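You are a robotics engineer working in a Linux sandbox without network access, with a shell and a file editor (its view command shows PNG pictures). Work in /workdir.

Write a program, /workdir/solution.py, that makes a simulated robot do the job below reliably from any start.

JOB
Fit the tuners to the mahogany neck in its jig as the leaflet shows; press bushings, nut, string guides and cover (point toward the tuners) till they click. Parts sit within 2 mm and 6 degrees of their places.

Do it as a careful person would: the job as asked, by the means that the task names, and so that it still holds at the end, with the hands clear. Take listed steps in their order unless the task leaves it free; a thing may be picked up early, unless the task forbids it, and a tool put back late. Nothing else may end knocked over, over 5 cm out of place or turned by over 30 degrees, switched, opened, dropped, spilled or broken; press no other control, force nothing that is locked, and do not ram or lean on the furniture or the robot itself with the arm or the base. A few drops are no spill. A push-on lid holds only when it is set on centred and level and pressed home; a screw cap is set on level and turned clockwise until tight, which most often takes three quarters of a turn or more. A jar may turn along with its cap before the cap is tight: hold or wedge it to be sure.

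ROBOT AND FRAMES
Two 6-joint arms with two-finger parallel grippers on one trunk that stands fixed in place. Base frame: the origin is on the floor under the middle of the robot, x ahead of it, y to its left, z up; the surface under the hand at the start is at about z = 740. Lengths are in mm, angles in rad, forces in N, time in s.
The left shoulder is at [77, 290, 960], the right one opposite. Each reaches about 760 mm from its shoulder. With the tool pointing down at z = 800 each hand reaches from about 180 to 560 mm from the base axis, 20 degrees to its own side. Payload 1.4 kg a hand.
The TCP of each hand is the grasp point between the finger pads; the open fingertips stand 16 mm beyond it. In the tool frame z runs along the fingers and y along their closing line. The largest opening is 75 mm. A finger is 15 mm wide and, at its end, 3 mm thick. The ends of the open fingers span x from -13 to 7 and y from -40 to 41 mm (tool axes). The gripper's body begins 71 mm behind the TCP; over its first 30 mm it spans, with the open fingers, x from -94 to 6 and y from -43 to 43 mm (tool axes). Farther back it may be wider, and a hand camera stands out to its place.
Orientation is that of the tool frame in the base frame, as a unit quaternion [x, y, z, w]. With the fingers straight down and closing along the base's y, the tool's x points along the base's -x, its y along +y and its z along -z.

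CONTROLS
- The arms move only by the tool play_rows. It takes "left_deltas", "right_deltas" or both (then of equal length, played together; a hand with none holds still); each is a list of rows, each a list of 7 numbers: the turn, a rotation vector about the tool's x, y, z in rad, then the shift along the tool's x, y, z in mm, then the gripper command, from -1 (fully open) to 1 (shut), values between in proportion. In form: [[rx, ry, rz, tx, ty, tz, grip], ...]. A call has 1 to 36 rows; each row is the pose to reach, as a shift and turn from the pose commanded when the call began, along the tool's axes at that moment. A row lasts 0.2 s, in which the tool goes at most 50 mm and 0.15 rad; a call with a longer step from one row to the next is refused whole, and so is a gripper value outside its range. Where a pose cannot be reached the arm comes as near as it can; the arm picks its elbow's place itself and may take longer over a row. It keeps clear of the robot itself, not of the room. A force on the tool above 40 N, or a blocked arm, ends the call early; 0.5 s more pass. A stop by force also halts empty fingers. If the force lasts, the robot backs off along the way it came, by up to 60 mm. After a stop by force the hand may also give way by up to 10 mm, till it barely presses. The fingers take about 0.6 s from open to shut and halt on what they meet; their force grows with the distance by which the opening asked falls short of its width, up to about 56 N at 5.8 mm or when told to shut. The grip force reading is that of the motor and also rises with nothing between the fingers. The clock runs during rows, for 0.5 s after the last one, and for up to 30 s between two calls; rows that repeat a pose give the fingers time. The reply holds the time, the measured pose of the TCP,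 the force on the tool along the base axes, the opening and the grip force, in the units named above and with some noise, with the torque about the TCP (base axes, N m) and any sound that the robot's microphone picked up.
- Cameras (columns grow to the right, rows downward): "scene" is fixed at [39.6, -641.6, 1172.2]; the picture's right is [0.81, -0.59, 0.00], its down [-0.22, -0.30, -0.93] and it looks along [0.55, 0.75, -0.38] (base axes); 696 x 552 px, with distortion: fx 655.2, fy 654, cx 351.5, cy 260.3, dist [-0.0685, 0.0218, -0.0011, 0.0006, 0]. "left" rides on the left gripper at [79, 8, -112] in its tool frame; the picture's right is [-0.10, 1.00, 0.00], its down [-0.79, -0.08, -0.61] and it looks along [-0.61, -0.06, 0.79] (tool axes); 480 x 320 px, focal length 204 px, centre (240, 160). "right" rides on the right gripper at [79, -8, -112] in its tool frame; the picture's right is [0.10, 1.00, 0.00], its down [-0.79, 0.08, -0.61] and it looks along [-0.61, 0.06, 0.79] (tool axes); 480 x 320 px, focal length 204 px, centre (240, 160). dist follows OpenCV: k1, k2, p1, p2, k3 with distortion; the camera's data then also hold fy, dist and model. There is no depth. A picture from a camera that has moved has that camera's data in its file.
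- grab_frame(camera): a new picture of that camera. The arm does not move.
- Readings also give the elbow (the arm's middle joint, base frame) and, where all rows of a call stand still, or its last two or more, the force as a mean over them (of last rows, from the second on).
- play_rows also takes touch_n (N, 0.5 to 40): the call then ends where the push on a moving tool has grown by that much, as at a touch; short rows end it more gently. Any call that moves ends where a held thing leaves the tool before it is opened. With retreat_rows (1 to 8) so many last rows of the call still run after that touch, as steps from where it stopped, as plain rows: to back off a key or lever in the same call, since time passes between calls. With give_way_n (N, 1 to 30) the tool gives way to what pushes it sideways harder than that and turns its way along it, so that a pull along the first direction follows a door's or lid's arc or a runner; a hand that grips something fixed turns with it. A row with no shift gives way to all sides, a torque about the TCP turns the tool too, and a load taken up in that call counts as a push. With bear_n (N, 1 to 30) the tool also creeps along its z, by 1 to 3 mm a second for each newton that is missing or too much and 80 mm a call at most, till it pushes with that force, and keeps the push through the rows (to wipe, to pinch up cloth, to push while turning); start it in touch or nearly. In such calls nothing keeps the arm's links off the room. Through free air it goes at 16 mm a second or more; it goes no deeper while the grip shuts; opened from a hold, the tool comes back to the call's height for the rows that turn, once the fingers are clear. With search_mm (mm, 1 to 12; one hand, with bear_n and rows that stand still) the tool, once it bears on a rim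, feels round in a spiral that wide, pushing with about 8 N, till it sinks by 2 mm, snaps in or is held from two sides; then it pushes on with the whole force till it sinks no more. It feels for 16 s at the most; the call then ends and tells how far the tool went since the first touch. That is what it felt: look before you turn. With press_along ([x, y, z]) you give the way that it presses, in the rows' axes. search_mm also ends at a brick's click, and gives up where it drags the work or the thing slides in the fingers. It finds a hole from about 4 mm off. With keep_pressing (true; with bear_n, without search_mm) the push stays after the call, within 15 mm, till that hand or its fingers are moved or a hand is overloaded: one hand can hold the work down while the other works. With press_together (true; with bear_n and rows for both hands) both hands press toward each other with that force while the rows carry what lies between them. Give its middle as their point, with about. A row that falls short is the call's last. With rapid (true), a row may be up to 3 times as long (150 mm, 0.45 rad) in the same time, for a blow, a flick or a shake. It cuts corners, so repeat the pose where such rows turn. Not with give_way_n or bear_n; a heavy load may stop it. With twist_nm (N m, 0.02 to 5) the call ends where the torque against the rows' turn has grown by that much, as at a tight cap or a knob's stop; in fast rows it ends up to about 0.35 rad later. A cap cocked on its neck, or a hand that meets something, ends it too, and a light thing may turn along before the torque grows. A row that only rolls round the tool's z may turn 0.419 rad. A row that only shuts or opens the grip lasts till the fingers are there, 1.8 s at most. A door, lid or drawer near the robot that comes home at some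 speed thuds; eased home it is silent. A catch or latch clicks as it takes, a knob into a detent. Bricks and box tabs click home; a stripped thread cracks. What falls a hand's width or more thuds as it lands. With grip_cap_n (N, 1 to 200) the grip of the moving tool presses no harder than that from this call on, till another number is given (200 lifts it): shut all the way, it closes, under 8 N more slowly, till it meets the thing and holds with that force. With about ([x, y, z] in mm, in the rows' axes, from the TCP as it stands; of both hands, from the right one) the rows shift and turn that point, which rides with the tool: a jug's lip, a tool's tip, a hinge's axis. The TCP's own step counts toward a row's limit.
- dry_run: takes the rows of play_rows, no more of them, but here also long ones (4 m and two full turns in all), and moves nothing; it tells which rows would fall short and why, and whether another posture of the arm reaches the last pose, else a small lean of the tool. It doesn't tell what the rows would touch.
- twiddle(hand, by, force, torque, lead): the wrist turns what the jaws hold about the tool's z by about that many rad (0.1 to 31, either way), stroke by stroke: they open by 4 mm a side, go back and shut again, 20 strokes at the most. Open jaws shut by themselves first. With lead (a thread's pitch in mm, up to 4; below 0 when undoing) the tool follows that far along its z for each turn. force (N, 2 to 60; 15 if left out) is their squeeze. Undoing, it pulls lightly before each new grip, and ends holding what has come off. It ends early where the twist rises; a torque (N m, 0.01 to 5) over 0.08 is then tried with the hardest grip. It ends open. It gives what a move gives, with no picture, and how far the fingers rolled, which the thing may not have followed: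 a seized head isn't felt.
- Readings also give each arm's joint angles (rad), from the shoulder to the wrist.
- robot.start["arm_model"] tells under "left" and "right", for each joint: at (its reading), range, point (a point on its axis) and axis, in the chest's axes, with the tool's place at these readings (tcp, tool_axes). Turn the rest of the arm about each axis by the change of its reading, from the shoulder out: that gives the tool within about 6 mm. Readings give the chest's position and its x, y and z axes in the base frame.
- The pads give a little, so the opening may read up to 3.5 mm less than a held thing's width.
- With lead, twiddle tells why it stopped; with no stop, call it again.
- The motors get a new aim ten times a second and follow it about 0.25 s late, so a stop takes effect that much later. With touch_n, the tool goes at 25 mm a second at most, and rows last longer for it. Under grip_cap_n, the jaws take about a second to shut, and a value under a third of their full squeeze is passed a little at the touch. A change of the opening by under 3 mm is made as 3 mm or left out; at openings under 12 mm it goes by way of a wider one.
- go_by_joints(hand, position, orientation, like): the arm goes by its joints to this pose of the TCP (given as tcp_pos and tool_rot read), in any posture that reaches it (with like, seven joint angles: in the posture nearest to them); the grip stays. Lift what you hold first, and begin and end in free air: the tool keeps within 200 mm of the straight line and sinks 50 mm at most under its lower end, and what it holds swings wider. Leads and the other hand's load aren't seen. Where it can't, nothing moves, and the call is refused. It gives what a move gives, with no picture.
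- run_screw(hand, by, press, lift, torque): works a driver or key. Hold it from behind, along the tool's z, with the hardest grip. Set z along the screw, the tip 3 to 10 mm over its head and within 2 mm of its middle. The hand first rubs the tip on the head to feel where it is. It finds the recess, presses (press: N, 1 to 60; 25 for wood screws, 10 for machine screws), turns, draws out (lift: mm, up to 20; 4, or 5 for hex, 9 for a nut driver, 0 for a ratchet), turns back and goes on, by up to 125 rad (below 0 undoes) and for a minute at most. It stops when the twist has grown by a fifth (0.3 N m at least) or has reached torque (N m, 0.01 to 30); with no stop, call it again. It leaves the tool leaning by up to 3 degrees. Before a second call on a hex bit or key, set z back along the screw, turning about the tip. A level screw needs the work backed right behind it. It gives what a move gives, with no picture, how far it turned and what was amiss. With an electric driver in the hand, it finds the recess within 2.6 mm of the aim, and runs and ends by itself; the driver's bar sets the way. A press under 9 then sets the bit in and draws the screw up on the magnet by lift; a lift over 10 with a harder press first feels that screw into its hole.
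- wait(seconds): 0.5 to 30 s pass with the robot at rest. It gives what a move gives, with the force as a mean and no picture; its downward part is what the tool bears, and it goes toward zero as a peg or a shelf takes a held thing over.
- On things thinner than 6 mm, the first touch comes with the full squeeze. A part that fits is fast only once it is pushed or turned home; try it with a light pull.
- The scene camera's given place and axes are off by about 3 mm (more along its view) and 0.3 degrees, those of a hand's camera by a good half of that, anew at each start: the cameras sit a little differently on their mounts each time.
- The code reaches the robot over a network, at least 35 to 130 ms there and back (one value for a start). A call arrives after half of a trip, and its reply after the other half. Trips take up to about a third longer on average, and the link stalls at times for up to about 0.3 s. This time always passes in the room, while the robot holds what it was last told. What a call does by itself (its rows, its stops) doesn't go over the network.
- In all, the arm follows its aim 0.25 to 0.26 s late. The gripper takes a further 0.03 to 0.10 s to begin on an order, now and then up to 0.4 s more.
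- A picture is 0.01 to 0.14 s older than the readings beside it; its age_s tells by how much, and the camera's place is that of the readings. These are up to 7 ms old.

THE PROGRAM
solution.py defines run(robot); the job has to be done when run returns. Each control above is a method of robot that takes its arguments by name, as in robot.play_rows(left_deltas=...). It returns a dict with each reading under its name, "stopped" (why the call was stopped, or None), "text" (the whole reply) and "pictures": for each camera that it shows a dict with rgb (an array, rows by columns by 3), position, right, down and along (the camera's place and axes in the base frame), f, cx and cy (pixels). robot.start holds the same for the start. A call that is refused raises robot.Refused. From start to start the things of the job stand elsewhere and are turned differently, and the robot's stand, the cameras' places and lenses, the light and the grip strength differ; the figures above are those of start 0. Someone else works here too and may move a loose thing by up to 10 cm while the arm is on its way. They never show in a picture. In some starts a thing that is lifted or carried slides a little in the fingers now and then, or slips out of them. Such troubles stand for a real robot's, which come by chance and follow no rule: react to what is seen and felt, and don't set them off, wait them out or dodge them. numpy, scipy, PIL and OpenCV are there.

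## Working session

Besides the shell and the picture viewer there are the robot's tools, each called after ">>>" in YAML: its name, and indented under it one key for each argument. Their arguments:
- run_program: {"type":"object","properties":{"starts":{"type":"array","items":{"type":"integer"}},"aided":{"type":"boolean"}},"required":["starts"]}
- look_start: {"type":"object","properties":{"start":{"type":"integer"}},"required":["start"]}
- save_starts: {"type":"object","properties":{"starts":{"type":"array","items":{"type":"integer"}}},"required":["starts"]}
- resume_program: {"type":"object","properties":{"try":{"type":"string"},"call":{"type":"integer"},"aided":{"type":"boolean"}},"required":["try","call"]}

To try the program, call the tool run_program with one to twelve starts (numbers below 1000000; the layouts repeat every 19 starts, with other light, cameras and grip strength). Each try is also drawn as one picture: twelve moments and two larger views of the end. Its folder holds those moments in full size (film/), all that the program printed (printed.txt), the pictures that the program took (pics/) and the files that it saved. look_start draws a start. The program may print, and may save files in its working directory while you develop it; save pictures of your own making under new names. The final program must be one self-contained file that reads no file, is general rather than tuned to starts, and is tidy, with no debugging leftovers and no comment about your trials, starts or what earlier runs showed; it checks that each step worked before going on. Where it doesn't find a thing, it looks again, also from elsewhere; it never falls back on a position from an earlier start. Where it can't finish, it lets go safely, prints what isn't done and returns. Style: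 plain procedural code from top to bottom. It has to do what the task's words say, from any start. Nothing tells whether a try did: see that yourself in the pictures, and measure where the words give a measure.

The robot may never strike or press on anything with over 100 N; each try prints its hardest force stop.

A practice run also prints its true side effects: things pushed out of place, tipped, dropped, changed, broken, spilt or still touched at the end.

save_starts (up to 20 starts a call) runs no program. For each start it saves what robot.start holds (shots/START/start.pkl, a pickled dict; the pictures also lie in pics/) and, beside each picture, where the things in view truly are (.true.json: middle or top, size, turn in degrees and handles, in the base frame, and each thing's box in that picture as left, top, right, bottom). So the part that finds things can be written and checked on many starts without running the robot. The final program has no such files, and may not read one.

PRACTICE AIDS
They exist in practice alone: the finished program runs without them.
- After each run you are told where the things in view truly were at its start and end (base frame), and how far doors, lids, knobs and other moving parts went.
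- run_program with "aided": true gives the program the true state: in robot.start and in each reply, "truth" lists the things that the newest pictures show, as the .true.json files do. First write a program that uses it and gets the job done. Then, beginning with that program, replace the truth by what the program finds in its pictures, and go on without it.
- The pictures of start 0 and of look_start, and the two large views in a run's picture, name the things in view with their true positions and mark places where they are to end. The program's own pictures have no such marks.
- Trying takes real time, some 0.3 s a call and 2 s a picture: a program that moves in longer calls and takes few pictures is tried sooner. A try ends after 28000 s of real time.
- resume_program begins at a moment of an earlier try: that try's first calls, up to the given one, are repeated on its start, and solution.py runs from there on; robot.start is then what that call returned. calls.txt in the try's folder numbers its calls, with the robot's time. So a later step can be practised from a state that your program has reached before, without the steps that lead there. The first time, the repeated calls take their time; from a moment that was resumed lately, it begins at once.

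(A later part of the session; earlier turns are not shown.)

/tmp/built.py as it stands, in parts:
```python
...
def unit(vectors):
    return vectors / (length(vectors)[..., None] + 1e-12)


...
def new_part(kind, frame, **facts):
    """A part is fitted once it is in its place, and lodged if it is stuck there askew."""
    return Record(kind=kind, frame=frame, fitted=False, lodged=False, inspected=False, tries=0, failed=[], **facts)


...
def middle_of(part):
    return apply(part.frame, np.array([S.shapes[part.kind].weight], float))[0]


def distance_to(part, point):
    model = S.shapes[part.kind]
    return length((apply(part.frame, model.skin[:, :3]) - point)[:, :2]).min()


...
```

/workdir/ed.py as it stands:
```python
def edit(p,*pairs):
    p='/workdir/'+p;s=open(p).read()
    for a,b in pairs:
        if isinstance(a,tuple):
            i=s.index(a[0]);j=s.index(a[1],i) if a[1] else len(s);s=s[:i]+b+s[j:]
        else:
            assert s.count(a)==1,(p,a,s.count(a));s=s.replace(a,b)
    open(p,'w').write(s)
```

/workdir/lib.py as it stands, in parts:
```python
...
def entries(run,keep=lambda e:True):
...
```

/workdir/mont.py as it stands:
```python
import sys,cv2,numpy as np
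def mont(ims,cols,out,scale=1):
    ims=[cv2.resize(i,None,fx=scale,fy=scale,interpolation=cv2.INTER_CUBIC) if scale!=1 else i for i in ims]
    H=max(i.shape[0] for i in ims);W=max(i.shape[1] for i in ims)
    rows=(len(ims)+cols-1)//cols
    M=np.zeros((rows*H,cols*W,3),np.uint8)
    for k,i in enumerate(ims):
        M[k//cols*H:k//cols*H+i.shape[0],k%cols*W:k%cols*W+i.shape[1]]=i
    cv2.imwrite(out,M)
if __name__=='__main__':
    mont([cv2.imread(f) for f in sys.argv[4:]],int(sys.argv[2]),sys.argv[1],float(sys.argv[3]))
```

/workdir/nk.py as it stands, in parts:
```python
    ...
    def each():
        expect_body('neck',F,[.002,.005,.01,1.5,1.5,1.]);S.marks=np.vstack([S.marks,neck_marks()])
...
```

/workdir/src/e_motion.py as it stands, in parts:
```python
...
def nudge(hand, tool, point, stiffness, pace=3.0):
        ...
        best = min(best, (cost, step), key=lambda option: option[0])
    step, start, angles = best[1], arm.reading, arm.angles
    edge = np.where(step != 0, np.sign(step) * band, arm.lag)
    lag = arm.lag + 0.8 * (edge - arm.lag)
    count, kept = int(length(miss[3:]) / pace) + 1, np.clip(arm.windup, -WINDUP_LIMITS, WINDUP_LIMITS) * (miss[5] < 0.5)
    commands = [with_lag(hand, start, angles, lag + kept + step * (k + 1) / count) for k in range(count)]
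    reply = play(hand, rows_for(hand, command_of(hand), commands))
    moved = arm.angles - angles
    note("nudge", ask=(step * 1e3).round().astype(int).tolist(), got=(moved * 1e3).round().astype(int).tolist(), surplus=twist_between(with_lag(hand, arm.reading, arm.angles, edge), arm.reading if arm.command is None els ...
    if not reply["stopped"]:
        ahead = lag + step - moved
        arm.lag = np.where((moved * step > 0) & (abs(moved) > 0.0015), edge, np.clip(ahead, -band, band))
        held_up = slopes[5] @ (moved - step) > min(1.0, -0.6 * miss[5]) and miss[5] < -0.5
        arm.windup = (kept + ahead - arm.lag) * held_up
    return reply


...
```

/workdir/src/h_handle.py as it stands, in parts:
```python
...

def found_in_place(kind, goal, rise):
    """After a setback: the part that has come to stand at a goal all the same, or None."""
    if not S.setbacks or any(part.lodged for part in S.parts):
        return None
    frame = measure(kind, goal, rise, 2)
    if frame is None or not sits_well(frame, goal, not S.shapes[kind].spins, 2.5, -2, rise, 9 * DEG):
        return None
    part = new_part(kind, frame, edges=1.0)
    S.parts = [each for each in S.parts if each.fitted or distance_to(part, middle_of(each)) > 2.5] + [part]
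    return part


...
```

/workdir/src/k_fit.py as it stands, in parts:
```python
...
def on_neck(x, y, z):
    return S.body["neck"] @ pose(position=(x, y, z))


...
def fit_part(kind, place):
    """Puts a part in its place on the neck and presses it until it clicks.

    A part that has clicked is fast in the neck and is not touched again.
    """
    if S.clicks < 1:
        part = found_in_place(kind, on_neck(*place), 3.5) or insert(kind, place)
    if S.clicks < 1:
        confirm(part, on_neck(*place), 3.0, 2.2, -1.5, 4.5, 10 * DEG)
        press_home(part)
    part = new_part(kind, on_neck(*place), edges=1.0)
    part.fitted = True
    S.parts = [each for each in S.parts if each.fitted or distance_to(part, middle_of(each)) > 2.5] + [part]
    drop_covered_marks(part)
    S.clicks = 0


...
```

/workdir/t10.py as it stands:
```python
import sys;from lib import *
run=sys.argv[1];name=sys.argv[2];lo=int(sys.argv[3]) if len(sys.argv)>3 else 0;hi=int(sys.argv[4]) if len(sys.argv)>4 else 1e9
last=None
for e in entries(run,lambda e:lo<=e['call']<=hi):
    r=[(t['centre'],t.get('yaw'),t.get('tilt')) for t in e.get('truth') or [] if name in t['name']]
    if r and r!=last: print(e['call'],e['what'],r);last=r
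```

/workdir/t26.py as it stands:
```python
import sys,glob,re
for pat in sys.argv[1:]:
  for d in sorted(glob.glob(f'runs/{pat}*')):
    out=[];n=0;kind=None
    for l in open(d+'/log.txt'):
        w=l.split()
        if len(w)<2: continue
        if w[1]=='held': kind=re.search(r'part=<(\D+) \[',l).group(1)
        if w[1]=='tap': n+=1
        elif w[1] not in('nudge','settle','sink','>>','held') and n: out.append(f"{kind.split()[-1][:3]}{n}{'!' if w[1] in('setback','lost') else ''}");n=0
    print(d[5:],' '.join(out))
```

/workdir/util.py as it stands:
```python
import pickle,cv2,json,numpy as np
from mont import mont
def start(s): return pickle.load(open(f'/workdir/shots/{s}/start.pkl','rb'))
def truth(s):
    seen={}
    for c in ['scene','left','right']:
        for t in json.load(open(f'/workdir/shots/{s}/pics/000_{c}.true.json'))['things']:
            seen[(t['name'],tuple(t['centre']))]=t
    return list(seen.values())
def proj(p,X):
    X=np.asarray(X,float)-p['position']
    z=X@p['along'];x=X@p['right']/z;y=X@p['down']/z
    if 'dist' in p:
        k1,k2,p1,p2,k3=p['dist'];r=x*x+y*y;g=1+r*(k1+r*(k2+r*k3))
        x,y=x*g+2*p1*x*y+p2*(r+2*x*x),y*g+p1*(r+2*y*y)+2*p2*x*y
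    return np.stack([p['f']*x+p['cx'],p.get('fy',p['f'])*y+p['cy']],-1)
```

```bash
cd /workdir && python - <<'E'
from ed import edit
edit('src/h_handle.py',
('''    part = new_part(kind, frame, edges=1.0)
    S.parts = [each for each in S.parts if each.fitted or distance_to(part, middle_of(each)) > 2.5] + [part]
    return part
''','''    return enter(kind, frame)
'''),
('def found_in_place(','''def enter(kind, frame):
    """Lists a part at this pose, in the stead of whatever was thought to be there."""
    part = new_part(kind, frame, edges=1.0)
    S.parts = [each for each in S.parts if (each.fitted and each.kind != kind) or distance_to(part, middle_of(each)) > 2.5] + [part]
    return part


def found_in_place('''))
edit('src/k_fit.py',
('''    part = new_part(kind, on_neck(*place), edges=1.0)
    part.fitted = True
    S.parts = [each for each in S.parts if each.fitted or distance_to(part, middle_of(each)) > 2.5] + [part]
''','''    part = enter(kind, on_neck(*place))
    part.fitted = True
'''))
E
for s in 9 2 3 13; do echo == $s; grep 'checkpoint' runs/055_start$s/log.txt | awk '{printf "%s ",$1}'; echo; grep jigtest runs/055_start$s/log.txt; done; python t26.py 055 2>&1 | tail -30; grep -n "setback" runs/055_start9/log.txt | head -3
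```

```text
== 9
85 139 187 450 499 560 654 663 794 899 981 1185 
2602 jigtest jig=[ 0.   0.   0.   0.1 -0.1  0. ] neck=[-0.  -0.   0.   0.1 -0.1  0. ]
2623 jigtest jig=[  0.    0.    0.   -0.1 -11.6   0. ] neck=[ -0.   -0.    0.   -0.1 -11.6   0. ]
== 2
86 126 182 226 273 317 404 414 502 582 685 778 
2234 jigtest jig=[0. 0. 0. 0. 0. 0.] neck=[-0.  0.  0.  0.  0.  0.]
2254 jigtest jig=[ -0.   -0.   -0.1   0.2 -12.5  -0. ] neck=[ -0.   -0.   -0.1   0.2 -12.5   0. ]
== 3
89 134 209 258 308 353 450 459 554 696 777 844 
2279 jigtest jig=[ 0.   0.  -0.   0.1 -0.1  0. ] neck=[-0.  -0.  -0.   0.1 -0.1  0. ]
2310 jigtest jig=[ 0.   0.   0.  -0.1  0.3  0. ] neck=[-0.  -0.   0.  -0.1  0.3  0. ]
== 13
84 138 183 243 294 343 434 444 633 800 880 1560 
2988 jigtest jig=[ 0.   0.  -0.  -0.1  0.1  0. ] neck=[-0.  -0.  -0.  -0.1  0.1  0. ]
3011 jigtest jig=[ 0.   0.  -0.  -0.1  0.1  0. ] neck=[-0.  -0.  -0.  -0.1  0.1  0. ]
055_start13 tun1 tun1 tun1 tun2 tun2 tun1 bus11 bus2 bus1 bus1 bus1
055_start2 tun1 tun1 tun1 tun1 tun1 tun1 bus1 bus1 bus5
055_start3 tun1 tun1 tun2 tun1 tun1 tun2 bus6 bus5 bus1
055_start9 tun3 tun1 tun28! tun2 tun2 tun3 tun4 bus1 bus2 bus3
567:369 setback trouble=the far tuner won't go into its place
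975:763 setback trouble=the neck doesn't lie true
1522:1198 setback trouble=the bushing isn't where it was
```

```bash
cd /workdir && awk '$1>=187 && $1<=452' runs/055_start9/log.txt | grep -v 'nudge\|settle' | cut -c1-210 | head -90
```

```text
187 measure views=m335/141,m389/124 part=<far tuner [ 20.9   2.5 759.5] t1 c0.92 e0.51> off=[ 0.8 -0.3 -1.2 -0.2  0.6 -0.2]
187 checkpoint name=a tuner
196 inspect views=m265/167,m114/76 part=<far tuner [  83.9 -147.2  749. ] t0 c0.71 e0.43> found=<far tuner [  83.3 -146.8  749.3] t0 c0.72 e0.42>
198 plan move=hand=right width=5.80 direct=True cost=2.86
203 before view=m233/31 part=<far tuner [  83.4 -146.8  749.3] t0 c0.63 e0.41> change=[ 0.1  0.2  0.1  0.  -0.   0. ]
220 shut miss=[ 0.4  1.   0.8  1.  -0.2  1.4] width=4.50
227 held view=m134/8 part=<far tuner [ 19.5  43.9 771.9] t0 c0.11 e0.55> change=[ 0.2  0.5 -5.1 -0.2 -0.1  1.9] slid=False other=(np.float64(0.55), np.float64(0.55))
232 tap stray=0.00 off=[3.9 1.5 6.6]
236 tap stray=0.00 off=[2.4 1.7 7. ]
241 tap stray=0.50 off=[4.  2.2 6.9]
246 tap stray=0.71 off=[2.3 2.  6.8]
251 tap stray=0.87 off=[2.3 1.2 6.5]
254 tap stray=1.00 off=[0.4 0.1 6.9]
258 tap stray=1.12 off=[1.2 0.8 6.7]
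261 held view=m131/3 part=<far tuner [ 17.5  42.  762.9] t1 c0.17 e0.51> change=[ 0.2 -0.1  0.1 -0.2  0.  -0. ] slid=False other=(np.float64(0.51), np.float64(0.5))
266 tap stray=0.00 off=[4.1 1.7 6.8]
269 tap stray=0.50 off=[ 0.3 -0.7  6.4]
274 tap stray=0.87 off=[-1.6 -1.   4.3]
275 sink z=3.56
280 tap stray=1.12 off=[ 2.4 -0.2  6.8]
284 tap stray=1.32 off=[2.5 3.6 6.5]
289 tap stray=1.50 off=[-1.5 -0.2  5.2]
290 sink z=4.91
295 tap stray=1.66 off=[1.6 2.3 6.8]
297 held view=m146/14 part=<far tuner [ 21.7  41.9 770.3] t1 c0.13 e0.63> change=[ 0.1  0.   0.1 -0.2 -0.   0.3] slid=False other=(np.float64(0.63), np.float64(0.63))
302 tap stray=0.00 off=[3.5 3.6 6.8]
307 tap stray=0.71 off=[3.  1.1 7.1]
312 tap stray=1.12 off=[5.  2.2 6.5]
317 tap stray=1.41 off=[1.1 0.7 7. ]
322 tap stray=1.66 off=[1.5 1.2 7.1]
327 tap stray=1.87 off=[0.8 0.6 6.8]
332 tap stray=2.06 off=[6.2 2.9 7.2]
335 held view=m147/5 part=<far tuner [ 16.   39.3 767.4] t0 c-0.10 e0.49> change=[ 0.2 -0.7  1.3 -1.1 -0.2  0.1] slid=False other=(np.float64(0.49), np.float64(0.54))
340 tap stray=0.00 off=[2.8 1.2 7.3]
344 tap stray=0.87 off=[1.4 1.9 6.8]
349 tap stray=1.32 off=[7.4 2.1 7. ]
354 tap stray=1.66 off=[0.  0.8 7.5]
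359 tap stray=1.94 off=[2.5 1.6 7.2]
364 tap stray=2.18 off=[4.2 2.3 7.2]
369 tap stray=2.40 off=[-1.1 -0.6  7. ]
369 setback trouble=the far tuner won't go into its place
375 held view=m34/0 part=<far tuner [-109.9 -296.4  753.6] t8 c0.96 e0.34> change=[ 1.   0.1  1.1  0.4 -0.7  0. ] slid=False other=(np.float64(0.34), np.float64(0.36))
379 aside off=[-0.9 -0.1 -0.2  0.4 -1.4  2.5] part=<far tuner [-109.4 -296.8  741.1] t7 c0.00 e0.00>
393 jig moved=[-0.   0.   0.   0.1  0.1  0. ]
401 measure views=m220/85,m370/132 part=<far tuner [ 20.4  41.4 760.5] t13 c-0.47 e0.11> off=[ 0.9 12.7 -1.7 -0.8 -0.5  0.8]
410 inspect views=m179/7,m200/47 part=<far tuner [-108.9 -298.2  743.6] t6 c0.00 e1.00> found=<far tuner [-107.5 -301.5  740.4] t0 c0.93 e0.47>
412 plan move=hand=right width=5.80 direct=True cost=2.09
417 before view=m27/0 part=<far tuner [-107.1 -302.2  740.4] t0 c0.85 e0.47> change=[ 0.2 -0.2 -0.2  0.4 -0.7  0. ]
422 shut miss=[ 0.2 -0.4 -0.1  1.2 -0.9  0.2] width=4.50
429 held view=m243/43 part=<far tuner [ 22.5  42.1 772.3] t0 c0.28 e0.42> change=[ 0.5 -0.3 -1.7  0.3  0.2  0.3] slid=False other=(np.float64(0.42), np.float64(0.42))
434 tap stray=0.00 off=[1.3 1.2 3.6]
435 sink z=3.30
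440 tap stray=0.00 off=[0.2 0.3 1.8]
441 sink z=-0.43
450 measure views=m364/128,m213/106 part=<far tuner [ 21.7  42.2 759.4] t1 c0.78 e0.51> off=[-0.2 -0.7  0.4  0.6  0.4 -0.3]
450 checkpoint name=a tuner
```

```bash
cd /workdir && awk '$1>=203 && $1<=266' runs/055_start9/log.txt | cut -c1-200 | sed 's/across=//; s/surplus=/S/'
```

```text
203 before view=m233/31 part=<far tuner [  83.4 -146.8  749.3] t0 c0.63 e0.41> change=[ 0.1  0.2  0.1  0.  -0.   0. ]
203 settle miss=[ 0.8 -0.5 -6.5] 1.50 q3=1.28 swing=-0.01
204 nudge ask=0,14,0,-13,2,0 got=0,21,-16,0,0,-5 S[ 0.   0.1 -0.4 -0.2 -1.4 -1. ]
204 settle miss=[-1.7 -0.3 -1.2] 1.50 q3=1.27 swing=-0.19
205 nudge ask=0,0,4,0,1,3 got=0,0,0,-11,0,2 S[-0.  -0.2 -0.4  1.6 -2.1  1.6]
205 settle miss=[-3.3 -0.9 -2.3] 1.50 q3=1.27 swing=-0.26
206 nudge ask=0,0,4,8,3,2 got=0,0,0,9,2,0 S[-0.1 -0.5 -0.4  2.9 -1.8  2.3]
206 settle miss=[-2.  -0.2 -0.6] 1.50 q3=1.27 swing=-0.08
206 settle miss=[ -1.9  -0.2 -17.6] 1.30 q3=1.27 swing=-0.08
207 nudge ask=0,29,17,-37,0,0 got=0,30,12,-37,0,0 S[-0.1 -0.1 -0.4  1.4 -2.   0.7]
207 settle miss=[-0.7 -0.3 -1.8] 1.30 q3=1.28 swing=-0.12
207 settle miss=[-0.7 -0.3 -1.8] 1.30 q3=1.28 swing=-0.12
207 settle miss=[-0.7 -0.3 -5.8] 1.70 q3=1.28 swing=-0.12
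208 nudge ask=0,7,11,-19,1,2 got=1,10,7,-19,2,1 S[-0.1 -0.3 -0.4  0.9 -2.6  1.5]
208 settle miss=[-0.5 -0.7  0.8] 1.70 q3=1.29 swing=0.01
209 nudge ask=-4,0,0,0,-11,0 got=-5,2,2,-5,-11,2 S[-0.1 -0.1 -0.3  0.3 -0.9  1.7]
209 settle miss=[-0.6 -1.7  0.5] 1.70 q3=1.29 swing=-0.25
210 nudge ask=-4,0,0,2,-5,0 got=-7,0,0,2,-7,0 S[-0.2 -0.2 -0.4  0.8 -0.4  1.2]
210 settle miss=[-0.3 -0.   1. ] 1.70 q3=1.29 swing=-0.21
210 settle miss=[-0.3 -0.   5. ] 1.30 q3=1.29 swing=-0.21
211 nudge ask=0,0,-26,38,-1,-5 got=0,0,-17,33,0,-5 S[-0.2 -0.2 -0.4  1.2  0.3  2.2]
211 settle miss=[1.  0.6 2.5] 1.30 q3=1.27 swing=-0.38
212 nudge ask=0,0,-8,6,-3,-2 got=0,0,-11,7,0,-4 S[ 0.1 -0.1 -0.4  0.8  0.3  1.8]
212 settle miss=[-0.9  0.2 -0.1] 1.30 q3=1.26 swing=-0.50
212 settle miss=[-0.9  0.2 -0.1] 1.30 q3=1.26 swing=-0.50
212 settle miss=[-0.9  0.2 -4.1] 1.70 q3=1.26 swing=-0.50
213 nudge ask=0,8,0,-5,0,0 got=0,5,-10,2,0,0 S[ 0.   0.4 -0.4 -2.3 -0.1 -2.1]
213 settle miss=[-3.  -0.2 -3.9] 1.70 q3=1.25 swing=-0.52
214 nudge ask=0,0,16,-11,0,-1 got=0,2,14,-21,0,0 S[-0.   0.2 -0.5 -0.8 -0.   0.8]
214 settle miss=[-2.4 -0.2 -0.9] 1.70 q3=1.26 swing=-0.63
215 nudge ask=0,0,1,7,0,0 got=0,0,12,3,-3,-1 S[-0.1 -0.3 -0.5  2.5  0.5  3.1]
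215 settle miss=[2.3 0.5 3.3] 1.70 q3=1.28 swing=-0.69
215 settle miss=[2.3 0.6 7.3] 1.30 q3=1.28 swing=-0.69
216 nudge ask=0,0,-30,31,-2,0 got=0,2,-39,39,0,0 S[ 0.1 -0.2 -0.3  0.6  0.3  1.5]
216 settle miss=[-1.3 -0.3  0. ] 1.30 q3=1.24 swing=-0.66
217 nudge ask=0,0,0,3,0,-2 got=0,0,-3,3,0,0 S[ 0.   0.2 -0.3 -1.   0.1 -1.1]
217 settle miss=[-2.  -0.3 -1.2] 1.30 q3=1.23 swing=-0.69
218 nudge ask=0,0,0,8,2,-3 got=0,0,0,0,0,0 S[-0.1  0.3 -0.1 -1.5  0.3 -0.6]
218 settle miss=[-1.9 -0.  -1. ] 1.30 q3=1.23 swing=-0.69
218 settle miss=[-1.9 -0.  -5. ] 1.70 q3=1.23 swing=-0.69
219 nudge ask=0,0,23,-27,1,0 got=0,0,17,-14,0,0 S[-0.2 -0.1 -0.2 -0.2  0.3 -0.7]
219 settle miss=[ 0.8  0.2 -0.7] 1.70 q3=1.25 swing=-0.71
219 settle miss=[ 0.8  0.2 -0.7] 1.70 q3=1.25 swing=-0.71
220 shut miss=[ 0.4  1.   0.8  1.  -0.2  1.4] width=4.50
225 settle miss=[-1.2 -1.  -9.4] 2 q3=1.33 swing=0.24
226 nudge ask=0,14,10,-17,0,0 got=1,15,18,-28,2,3 S[-0.   0.5  0.3 -0.8 -1.7 -1.6]
226 settle miss=[ 0.6 -0.6  1.6] 2 q3=1.35 swing=0.27
226 settle miss=[ 0.6 -0.6  1.6] 2 q3=1.35 swing=0.27
227 held view=m134/8 part=<far tuner [ 19.5  43.9 771.9] t0 c0.11 e0.55> change=[ 0.2  0.5 -5.1 -0.2 -0.1  1.9] slid=False other=(np.float64(0.55), np.float64(0.55))
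227 settle miss=[ 1.6 -2.1 -5.1] 0.70 q3=1.35 swing=5.30
228 nudge ask=-16,0,24,-45,-55,-83 got=-15,0,24,-44,-53,-75 S[-0.2  0.3  0.6 -0.7 -1.3 -1.4]
228 settle miss=[ 1.  -1.9 -0. ] 0.70 q3=1.38 swing=1.13
229 nudge ask=-5,0,1,-5,-10,-18 got=-4,0,2,-7,-8,-17 S[-0.2  0.6  0.5 -0.7 -2.3 -1.6]
229 settle miss=[-0.5 -1.1 -0.1] 0.70 q3=1.38 swing=0.23
230 nudge ask=-2,0,1,0,-2,-2 got=-1,0,2,-5,-2,-2 S[-0.3  0.7  0.5 -1.8 -2.4 -2.1]
230 settle miss=[-1.6 -0.5 -0.2] 0.70 q3=1.38 swing=0.19
231 nudge ask=0,0,0,5,-2,0 got=-2,0,0,-1,-2,-2 S[-0.3  0.7  0.4 -1.7 -2.  -1.6]
231 settle miss=[-1.8 -0.5  0.2] 0.70 q3=1.38 swing=0.05
231 settle miss=[-1.8 -0.5 -6.6] 0 q3=1.38 swing=0.05
232 nudge ask=0,6,17,-22,-2,2 got=0,0,7,-21,-2,0 S[-0.9  1.4  0.5 -5.3 -4.8 -8. ]
232 settle miss=[-3.9 -1.5 -6.3] 0 q3=1.39 swing=0.11
232 tap stray=0.00 off=[3.9 1.5 6.6]
232 settle miss=[-3.9 -1.5  0.5] 0.70 q3=1.39 swing=0.11
233 nudge ask=0,0,-13,34,-3,1 got=-2,0,-5,14,-1,0 S[-1.1  2.2  0.5 -7.4 -5.5 -8.9]
233 settle miss=[-2.9 -0.7  0.1] 0.70 q3=1.38 swing=0.07
234 nudge ask=0,0,-7,21,-3,2 got=2,0,-9,22,0,0 S[-0.5  1.4  0.2 -5.  -3.9 -6.1]
234 settle miss=[-1.5  1.1  0. ] 0.70 q3=1.37 swing=0.06
235 nudge ask=3,0,0,2,0,3 got=2,0,-2,5,0,6 S[-0.7  1.4  0.3 -4.8 -3.8 -6.5]
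235 settle miss=[-0.5  0.3 -0.3] 0.70 q3=1.37 swing=0.09
235 settle miss=[-0.5  0.3 -0.3] 0.70 q3=1.37 swing=0.09
235 settle miss=[-0.5  0.3 -7.1] 0 q3=1.37 swing=0.09
236 nudge ask=1,15,0,-12,0,0 got=1,7,-10,-1,0,0 S[ -0.9   1.7   0.4  -6.9  -5.4 -12.8]
236 settle miss=[-2.4 -1.7 -6.7] 0 q3=1.36 swing=0.20
236 tap stray=0.00 off=[2.4 1.7 7. ]
236 settle miss=[-2.3 -2.2  0.1] 0.70 q3=1.36 swing=0.05
237 nudge ask=3,0,0,9,11,0 got=4,0,0,0,10,1 S[-0.8  1.5  0.5 -5.1 -4.3 -9.9]
237 settle miss=[-2.6 -1.3 -0.1] 0.70 q3=1.36 swing=0.35
238 nudge ask=2,0,0,8,4,0 got=0,0,0,1,0,2 S[-1.   1.4  0.3 -5.3 -3.8 -8. ]
238 settle miss=[-2.5 -1.4 -0.1] 0.70 q3=1.36 swing=0.35
239 nudge ask=2,0,0,8,4,0 got=0,0,1,-1,0,0 S[-1.   1.5  0.2 -6.1 -3.8 -7.7]
239 settle miss=[-2.5 -1.3 -0.3] 0.70 q3=1.36 swing=0.39
240 nudge ask=1,0,0,8,1,0 got=3,0,0,3,9,0 S[-0.8  1.7  0.3 -6.1 -3.7 -7.1]
240 settle miss=[-2.  -0.9 -0.2] 0.70 q3=1.36 swing=0.51
240 settle miss=[-2.  -0.9 -7. ] 0 q3=1.36 swing=0.51
241 nudge ask=0,2,29,-35,-3,0 got=0,0,9,-26,3,0 S[ -1.    2.2   0.2  -9.3  -5.9 -12.2]
241 settle miss=[-4.  -2.2 -6.6] 0 q3=1.37 swing=0.51
241 tap stray=0.50 off=[4.  2.2 6.9]
241 settle miss=[-3.6 -1.2  0.2] 0.70 q3=1.37 swing=-0.12
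242 nudge ask=0,0,-10,30,-2,10 got=0,0,-2,7,0,5 S[ -1.    2.8   0.3 -10.7  -6.2 -11.9]
242 settle miss=[-3.3 -1.3 -0. ] 0.70 q3=1.37 swing=0.24
243 nudge ask=0,0,-8,24,-3,4 got=0,2,-14,28,-2,4 S[-0.6  1.6  0.1 -5.6 -3.5 -6.7]
243 settle miss=[-0.7 -0.7 -0.2] 0.70 q3=1.35 swing=0.31
244 nudge ask=0,0,0,2,0,0 got=2,0,-1,2,0,3 S[-0.6  1.3  0.1 -5.2 -3.5 -6.9]
244 settle miss=[-0.6 -0.9 -0.5] 0.70 q3=1.35 swing=0.31
245 nudge ask=0,0,0,3,0,-1 got=0,2,-6,8,0,-1 S[-0.4  1.2  0.1 -5.5 -2.4 -6.8]
245 settle miss=[-0.2 -0.7 -0.5] 0.70 q3=1.35 swing=0.34
245 settle miss=[-0.2 -0.7 -7.3] 0 q3=1.35 swing=0.34
246 nudge ask=0,5,28,-43,0,-3 got=0,2,9,-22,2,0 S[ -0.4   1.2   0.2  -6.7  -3.3 -11.3]
246 settle miss=[-2.3 -2.  -6.5] 0 q3=1.36 swing=0.22
246 tap stray=0.71 off=[2.3 2.  6.8]
246 settle miss=[-3.5 -2.7  0.3] 0.70 q3=1.36 swing=1.52
247 nudge ask=-6,-20,36,-21,-20,-19 got=-7,-14,40,-58,-5,-9 S[ -1.2   2.9   1.4 -12.9  -2.8 -14.2]
247 settle miss=[-5.4 -2.8 -0.1] 0.70 q3=1.40 swing=1.19
248 nudge ask=-3,-17,26,0,-17,-16 got=0,-14,21,-2,-10,-11 S[-0.6  1.6  0.9 -6.4 -2.7 -6.4]
248 settle miss=[-1.  -1.4 -0.1] 0.70 q3=1.42 swing=0.40
249 nudge ask=-3,-4,7,0,-8,-7 got=-3,-4,5,0,-14,-8 S[-0.7  1.3  0.7 -5.7 -3.1 -6.3]
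249 settle miss=[ 0.  -0.9 -0.5] 0.70 q3=1.42 swing=-0.15
250 nudge ask=-1,0,1,0,0,-1 got=0,-2,0,-1,0,0 S[-0.9  1.3  0.6 -5.5 -3.7 -6.4]
250 settle miss=[-0.1 -0.8 -0.4] 0.70 q3=1.42 swing=-0.19
250 settle miss=[-0.1 -0.8 -7.2] 0 q3=1.42 swing=-0.19
251 nudge ask=-1,0,38,-51,-2,-2 got=-2,-5,28,-49,0,-7 S[ -0.8   1.9   0.4  -8.   -5.4 -10.7]
251 settle miss=[-2.3 -1.2 -6.2] 0 q3=1.45 swing=-0.54
251 tap stray=0.87 off=[2.3 1.2 6.5]
251 settle miss=[-0.6 -1.6  0.6] 0.70 q3=1.45 swing=-0.10
252 nudge ask=-3,-4,0,10,-4,-3 got=-2,-2,4,2,-6,-2 S[-0.8  1.4  0.6 -4.9 -3.8 -5. ]
252 settle miss=[-0.7 -0.8 -0.2] 0.70 q3=1.45 swing=-0.15
253 nudge ask=0,-1,0,7,0,-3 got=0,-3,2,0,0,0 S[-1.1  1.6  0.7 -5.8 -4.6 -6.2]
253 settle miss=[-0.4 -0.6 -0.7] 0.70 q3=1.46 swing=-0.04
253 settle miss=[-0.4 -0.6 -0.7] 0.70 q3=1.46 swing=-0.04
253 settle miss=[-0.4 -0.6 -7.5] 0 q3=1.46 swing=-0.04
254 nudge ask=0,24,-25,22,0,-3 got=-2,9,-20,26,-1,-4 S[-1.1  1.5  0.5 -5.7 -4.  -9.4]
254 settle miss=[-0.4 -0.1 -6.6] 0 q3=1.44 swing=-0.25
254 tap stray=1.00 off=[0.4 0.1 6.9]
254 settle miss=[-1.6  1.5  0.2] 0.70 q3=1.44 swing=-2.15
255 nudge ask=9,6,-20,31,26,33 got=9,7,-15,15,24,28 S[-1.1  1.9  0.2 -5.7 -4.5 -9. ]
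255 settle miss=[-2.5  2.6 -0.1] 0.70 q3=1.42 swing=-0.45
256 nudge ask=7,4,-14,24,5,12 got=3,5,-14,23,9,11 S[-0.7  1.5  0.3 -5.3 -1.8 -6.8]
256 settle miss=[-1.1  1.7 -0.2] 0.70 q3=1.41 swing=-0.02
257 nudge ask=3,3,-8,11,0,4 got=4,0,-2,5,1,2 S[-0.6  1.7  0.3 -4.6 -1.5 -6.6]
257 settle miss=[ 0.4  0.4 -0.1] 0.70 q3=1.41 swing=0.02
257 settle miss=[ 0.4  0.4 -0.1] 0.70 q3=1.41 swing=0.02
257 settle miss=[ 0.4  0.4 -6.9] 0 q3=1.41 swing=0.02
258 nudge ask=0,20,-12,0,0,2 got=2,10,-19,14,4,7 S[ -0.8   1.8   0.7  -6.   -2.5 -13. ]
258 settle miss=[-1.2 -0.8 -6.4] 0 q3=1.39 swing=0.53
258 tap stray=1.12 off=[1.2 0.8 6.7]
258 settle miss=[-0.9 -1.9  5.6] 2 q3=1.39 swing=1.46
259 nudge ask=0,0,-32,50,0,-18 got=3,13,-49,75,3,-6 S[-0.   0.3  0.7 -1.3 -1.2 -2.1]
259 settle miss=[ 3.1 -0.8  4.7] 2 q3=1.34 swing=1.15
260 nudge ask=-9,-22,35,-44,-20,-16 got=-9,-7,35,-45,-14,-15 S[-0.   0.5  0.7 -1.9  0.3 -0.7]
260 settle miss=[ 3.1 -0.5  8.5] 2 q3=1.37 swing=0.09
261 held view=m131/3 part=<far tuner [ 17.5  42.  762.9] t1 c0.17 e0.51> change=[ 0.2 -0.1  0.1 -0.2  0.  -0. ] slid=False other=(np.float64(0.51), np.float64(0.5))
261 settle miss=[ 3.6 -0.2  3.9] 0.70 q3=1.37 swing=0.11
262 nudge ask=-7,-10,10,-20,-10,-1 got=-5,-9,9,-11,-12,-4 S[ 0.3 -0.1  0.5  0.5  0.5  0.8]
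262 settle miss=[2.3 0.3 1.9] 0.70 q3=1.38 swing=-0.18
263 nudge ask=-2,-4,6,-15,0,0 got=0,-2,1,-3,0,0 S[ 0.5 -0.6  0.4  1.8 -0.   1.5]
263 settle miss=[ 1.5 -0.4  0.7] 0.70 q3=1.38 swing=-0.11
264 nudge ask=-2,-3,8,-14,0,0 got=-1,-5,9,-26,-1,0 S[ 0.2  0.   0.4 -0.1 -1.3 -0.2]
264 settle miss=[-2.2 -1.6 -1.8] 0.70 q3=1.39 swing=-0.09
265 nudge ask=0,-2,9,0,0,-2 got=-2,-4,16,-12,0,0 S[-0.2  0.3  0.4 -1.1 -0.9 -0.7]
265 settle miss=[-1.  -0.1 -0.6] 0.70 q3=1.41 swing=-0.14
265 settle miss=[-1.  -0.1 -7.4] 0 q3=1.41 swing=-0.14
266 nudge ask=0,0,37,-47,-3,-2 got=0,-3,26,-53,0,-3 S[-0.3  0.9  0.4 -3.1 -3.  -5.3]
266 settle miss=[-4.1 -1.7 -6.5] 0 q3=1.43 swing=-0.26
266 tap stray=0.00 off=[4.1 1.7 6.8]
266 settle miss=[-3.6 -1.6  0.3] 0.70 q3=1.43 swing=0.26
```

```bash
cd /workdir && cat show.py | head -30; SZ=380 PAD=30 python show.py 055_start9 held 220 440; python t10.py 055_start9 bass 200 440 | tail -20
```

```text
from lib import *
import os
sel=sys.argv[2].split(',');lo,hi=(int(a) for a in sys.argv[3:5]) if len(sys.argv)>4 else (0,1e9);ims=[]
full=os.environ.get('FULL');sz=int(os.environ.get('SZ',220))
for e in entries(sys.argv[1],lambda e:(e['what'] in sel or str(e['call']) in sel or sel==['all']) and lo<=e['call']<=hi):
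    for v in e.get('views',[e['view']] if 'view' in e else []):
        P=e.get('found') or ([e['part']] if e.get('part') is not None else [])
        if full or not P: im=bgr(v.rgb,.8)
        else: im=overlay(v,[] if os.environ.get('RAW') else P,mid(P[0]),S.shapes[P[0].kind].radius*(.75 if 'tuner' in P[0].kind else 1)+int(os.environ.get('PAD',8)),sz)
        ims.append(text(im,'%d %s'%(e['call'],e['what'])))
mont(ims,3 if max(i.shape[1] for i in ims)>400 else min(len(ims),1400//sz),'v/a.png')
312 tap [([577.0, -69.0, 777.0], -90.0, 0), ([578.0, -110.0, 777.0], -90.0, 0), ([588.0, -26.0, 784.0], -88.0, 1)]
317 tap [([577.0, -69.0, 777.0], -90.0, 0), ([578.0, -110.0, 777.0], -90.0, 0), ([581.0, -28.0, 784.0], -90.0, 2)]
322 tap [([577.0, -69.0, 777.0], -90.0, 0), ([578.0, -110.0, 777.0], -90.0, 0), ([584.0, -29.0, 784.0], -89.0, 1)]
327 tap [([577.0, -69.0, 777.0], -90.0, 0), ([578.0, -110.0, 777.0], -90.0, 0), ([583.0, -27.0, 784.0], -87.0, 1)]
332 tap [([577.0, -69.0, 777.0], -90.0, 0), ([578.0, -110.0, 777.0], -90.0, 0), ([586.0, -27.0, 784.0], -87.0, 1)]
335 held [([577.0, -69.0, 777.0], -90.0, 0), ([578.0, -110.0, 777.0], -90.0, 0), ([578.0, -31.0, 783.0], -88.0, 1)]
340 tap [([577.0, -69.0, 777.0], -90.0, 0), ([578.0, -110.0, 777.0], -90.0, 0), ([585.0, -28.0, 784.0], -89.0, 2)]
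344 tap [([577.0, -69.0, 777.0], -90.0, 0), ([578.0, -110.0, 777.0], -90.0, 0), ([584.0, -27.0, 784.0], -90.0, 0)]
349 tap [([577.0, -69.0, 777.0], -90.0, 0), ([578.0, -110.0, 777.0], -90.0, 0), ([590.0, -27.0, 784.0], -88.0, 0)]
354 tap [([577.0, -69.0, 777.0], -90.0, 0), ([578.0, -110.0, 777.0], -90.0, 0), ([584.0, -26.0, 784.0], -90.0, 1)]
359 tap [([577.0, -69.0, 777.0], -90.0, 0), ([578.0, -110.0, 777.0], -90.0, 0), ([583.0, -28.0, 784.0], -92.0, 1)]
364 tap [([577.0, -69.0, 777.0], -90.0, 0), ([578.0, -110.0, 777.0], -90.0, 0), ([589.0, -27.0, 783.0], -89.0, 0)]
369 tap [([577.0, -69.0, 777.0], -90.0, 0), ([578.0, -110.0, 777.0], -90.0, 0), ([581.0, -27.0, 784.0], -86.0, 0)]
375 held [([577.0, -69.0, 777.0], -90.0, 0), ([578.0, -110.0, 777.0], -90.0, 0), ([435.0, -385.0, 767.0], -164.0, 8)]
379 aside [([577.0, -69.0, 777.0], -90.0, 0), ([578.0, -110.0, 777.0], -90.0, 0), ([436.0, -386.0, 758.0], -165.0, 6)]
393 jig [([577.0, -69.0, 777.0], -90.0, 0), ([578.0, -110.0, 777.0], -90.0, 0), ([435.0, -384.0, 758.0], -166.0, 0)]
422 shut [([577.0, -69.0, 777.0], -90.0, 0), ([578.0, -110.0, 777.0], -90.0, 0), ([435.0, -384.0, 759.0], -166.0, 0)]
429 held [([577.0, -69.0, 777.0], -90.0, 0), ([578.0, -110.0, 777.0], -90.0, 0), ([579.0, -29.0, 790.0], -90.0, 1)]
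434 tap [([577.0, -69.0, 777.0], -90.0, 0), ([578.0, -110.0, 777.0], -90.0, 0), ([579.0, -28.0, 782.0], -88.0, 1)]
440 tap [([577.0, -69.0, 777.0], -90.0, 0), ([578.0, -110.0, 777.0], -90.0, 0), ([578.0, -29.0, 780.0], -88.0, 2)]
```

View /workdir/v/a.png

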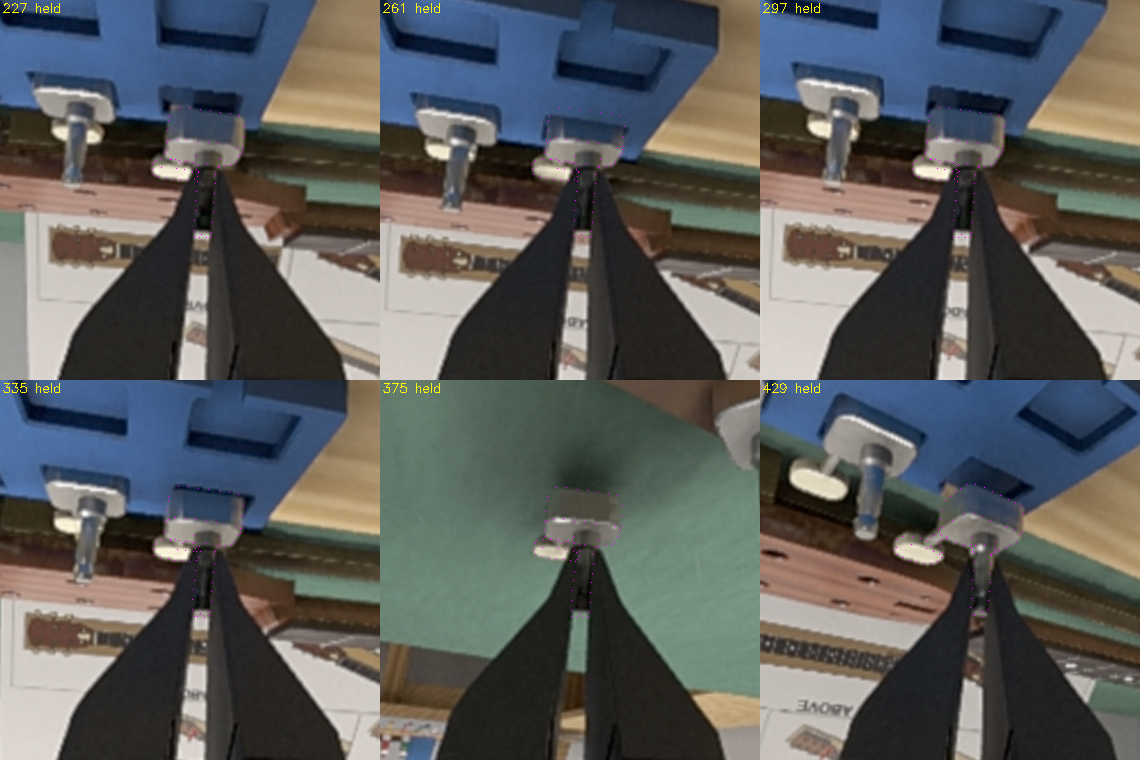

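```bash
cd /workdir && cat > t27.py <<'E'
from lib import *
import os
for d in sorted(sum((glob.glob(f'runs/{p}*') for p in sys.argv[1:]),[])):
    print(d);held=None;taps=[]
    def flush():
        if not taps: return
        k=held['part'].kind;s=unit(held['part'].frame[:3,3]-held['view'].camera[:3,3]);a=unit(s[:2]);b=np.array([-a[1],a[0]])
        def co(i,t):
            o=t['off'][:2]+(t['aim'][:2] if 'aim' in t else t['stray']*np.array([np.cos(2.4*i),np.sin(2.4*i)]));return '(%.1f %.1f z%.1f)'%(o@a,o@b,t['off'][2])
        print(' ',taps[0]['call'],k,'dip%.0f'%np.degrees(np.arcsin(-s[2])),'e%.2f'%held['part'].edges,len(taps),' '.join(co(i,t) for i,t in list(enumerate(taps))[-6:]))
        taps.clear()
    for e in entries(os.path.basename(d),lambda e:e['what'] in('held','tap','shut','setback')):
        if e['what']=='held': held=e
        elif e['what']=='tap': taps.append(e)
        else: flush()
    flush()
E
python t27.py 055
```

```text
runs/055_start13
  128 far tuner dip25 e0.48 1 (1.3 -0.0 z2.7)
  171 far tuner dip31 e0.47 1 (0.1 -0.2 z3.4)
  231 far tuner dip18 e0.47 1 (0.7 0.6 z1.8)
  277 near tuner dip40 e0.51 2 (3.3 0.0 z7.0) (-1.1 0.7 z1.4)
  327 near tuner dip37 e0.46 2 (1.5 -2.9 z6.9) (-1.5 0.4 z1.5)
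  423 near tuner dip31 e0.44 1 (0.1 0.0 z3.8)
  716 bushing dip21 e0.56 11 (0.2 -1.0 z17.3) (2.0 1.6 z17.6) (0.8 0.5 z17.3) (3.8 1.0 z21.9) (0.1 0.8 z16.7) (2.1 -0.6 z16.6)
  834 bushing dip38 e0.43 2 (0.4 0.7 z16.8) (1.4 -0.3 z13.9)
  925 bushing dip9 e0.52 1 (0.5 -0.7 z13.3)
  1197 bushing dip19 e0.58 1 (2.0 -0.1 z16.5)
  1431 bushing dip21 e0.60 1 (2.0 -0.4 z16.3)
runs/055_start2
  116 far tuner dip62 e0.57 1 (0.1 0.3 z0.7)
  172 far tuner dip61 e0.56 1 (0.9 -0.3 z1.4)
  216 far tuner dip77 e0.63 1 (0.3 -0.3 z2.3)
  261 near tuner dip62 e0.55 1 (-0.4 0.2 z3.5)
  307 near tuner dip63 e0.54 1 (0.3 0.2 z1.0)
  394 near tuner dip62 e0.52 1 (0.3 0.7 z0.8)
  538 bushing dip59 e0.52 1 (-0.5 -1.0 z15.1)
  651 bushing dip81 e0.71 1 (0.7 -0.4 z15.3)
  732 bushing dip87 e0.47 5 (-2.6 1.9 z17.8) (-1.1 1.0 z17.2) (0.3 0.9 z17.9) (0.4 0.5 z17.3) (-0.7 -0.6 z14.5)
runs/055_start3
  124 far tuner dip71 e0.55 1 (0.9 -0.5 z0.5)
  199 far tuner dip42 e0.62 1 (0.6 0.4 z2.9)
  243 far tuner dip40 e0.63 2 (2.7 -0.1 z5.9) (0.9 -0.2 z4.2)
  298 near tuner dip62 e0.52 1 (-0.7 -0.1 z1.1)
  343 near tuner dip18 e0.45 1 (0.8 0.3 z2.6)
  435 near tuner dip72 e0.50 2 (0.0 1.5 z5.8) (-0.5 -0.5 z-0.2)
  632 bushing dip19 e0.57 6 (-0.0 0.1 z17.5) (0.3 0.7 z17.8) (1.3 1.1 z17.6) (1.2 3.4 z18.9) (-0.6 1.6 z18.2) (2.1 -0.2 z14.7)
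  729 bushing dip58 e0.50 5 (-0.6 3.1 z17.6) (0.3 5.1 z17.4) (-0.1 1.9 z17.6) (-0.5 1.2 z17.3) (-0.3 0.2 z15.6)
  815 bushing dip37 e0.57 1 (-0.1 0.4 z14.1)
runs/055_start9
  119 far tuner dip35 e0.47 3 (1.1 -0.3 z6.0) (0.6 0.6 z5.0) (-0.4 -0.3 z1.3)
  177 far tuner dip78 e0.63 1 (-0.0 0.0 z2.0)
  232 far tuner dip25 e0.49 28 (1.0 2.3 z6.8) (7.8 -0.3 z7.0) (1.2 2.1 z7.5) (0.8 0.9 z7.2) (6.3 0.5 z7.2) (-1.7 1.9 z7.0)
  434 far tuner dip31 e0.42 2 (1.8 0.3 z3.6) (0.3 0.1 z1.8)
  484 near tuner dip36 e0.49 2 (1.0 2.1 z4.9) (0.6 -0.7 z1.1)
  542 near tuner dip42 e0.45 3 (1.6 -0.2 z5.2) (0.6 0.1 z4.3) (-0.6 0.7 z0.9)
  629 near tuner dip35 e0.50 4 (0.2 1.0 z4.4) (3.8 0.0 z6.7) (2.7 0.5 z6.2) (-0.3 0.1 z0.6)
  832 bushing dip32 e0.48 1 (0.5 -0.1 z15.8)
  937 bushing dip70 e0.55 2 (-0.9 -2.0 z17.0) (0.5 -0.6 z13.7)
  1017 bushing dip31 e0.38 3 (1.2 1.0 z17.8) (2.0 -0.9 z17.8) (-0.5 0.8 z12.9)
```

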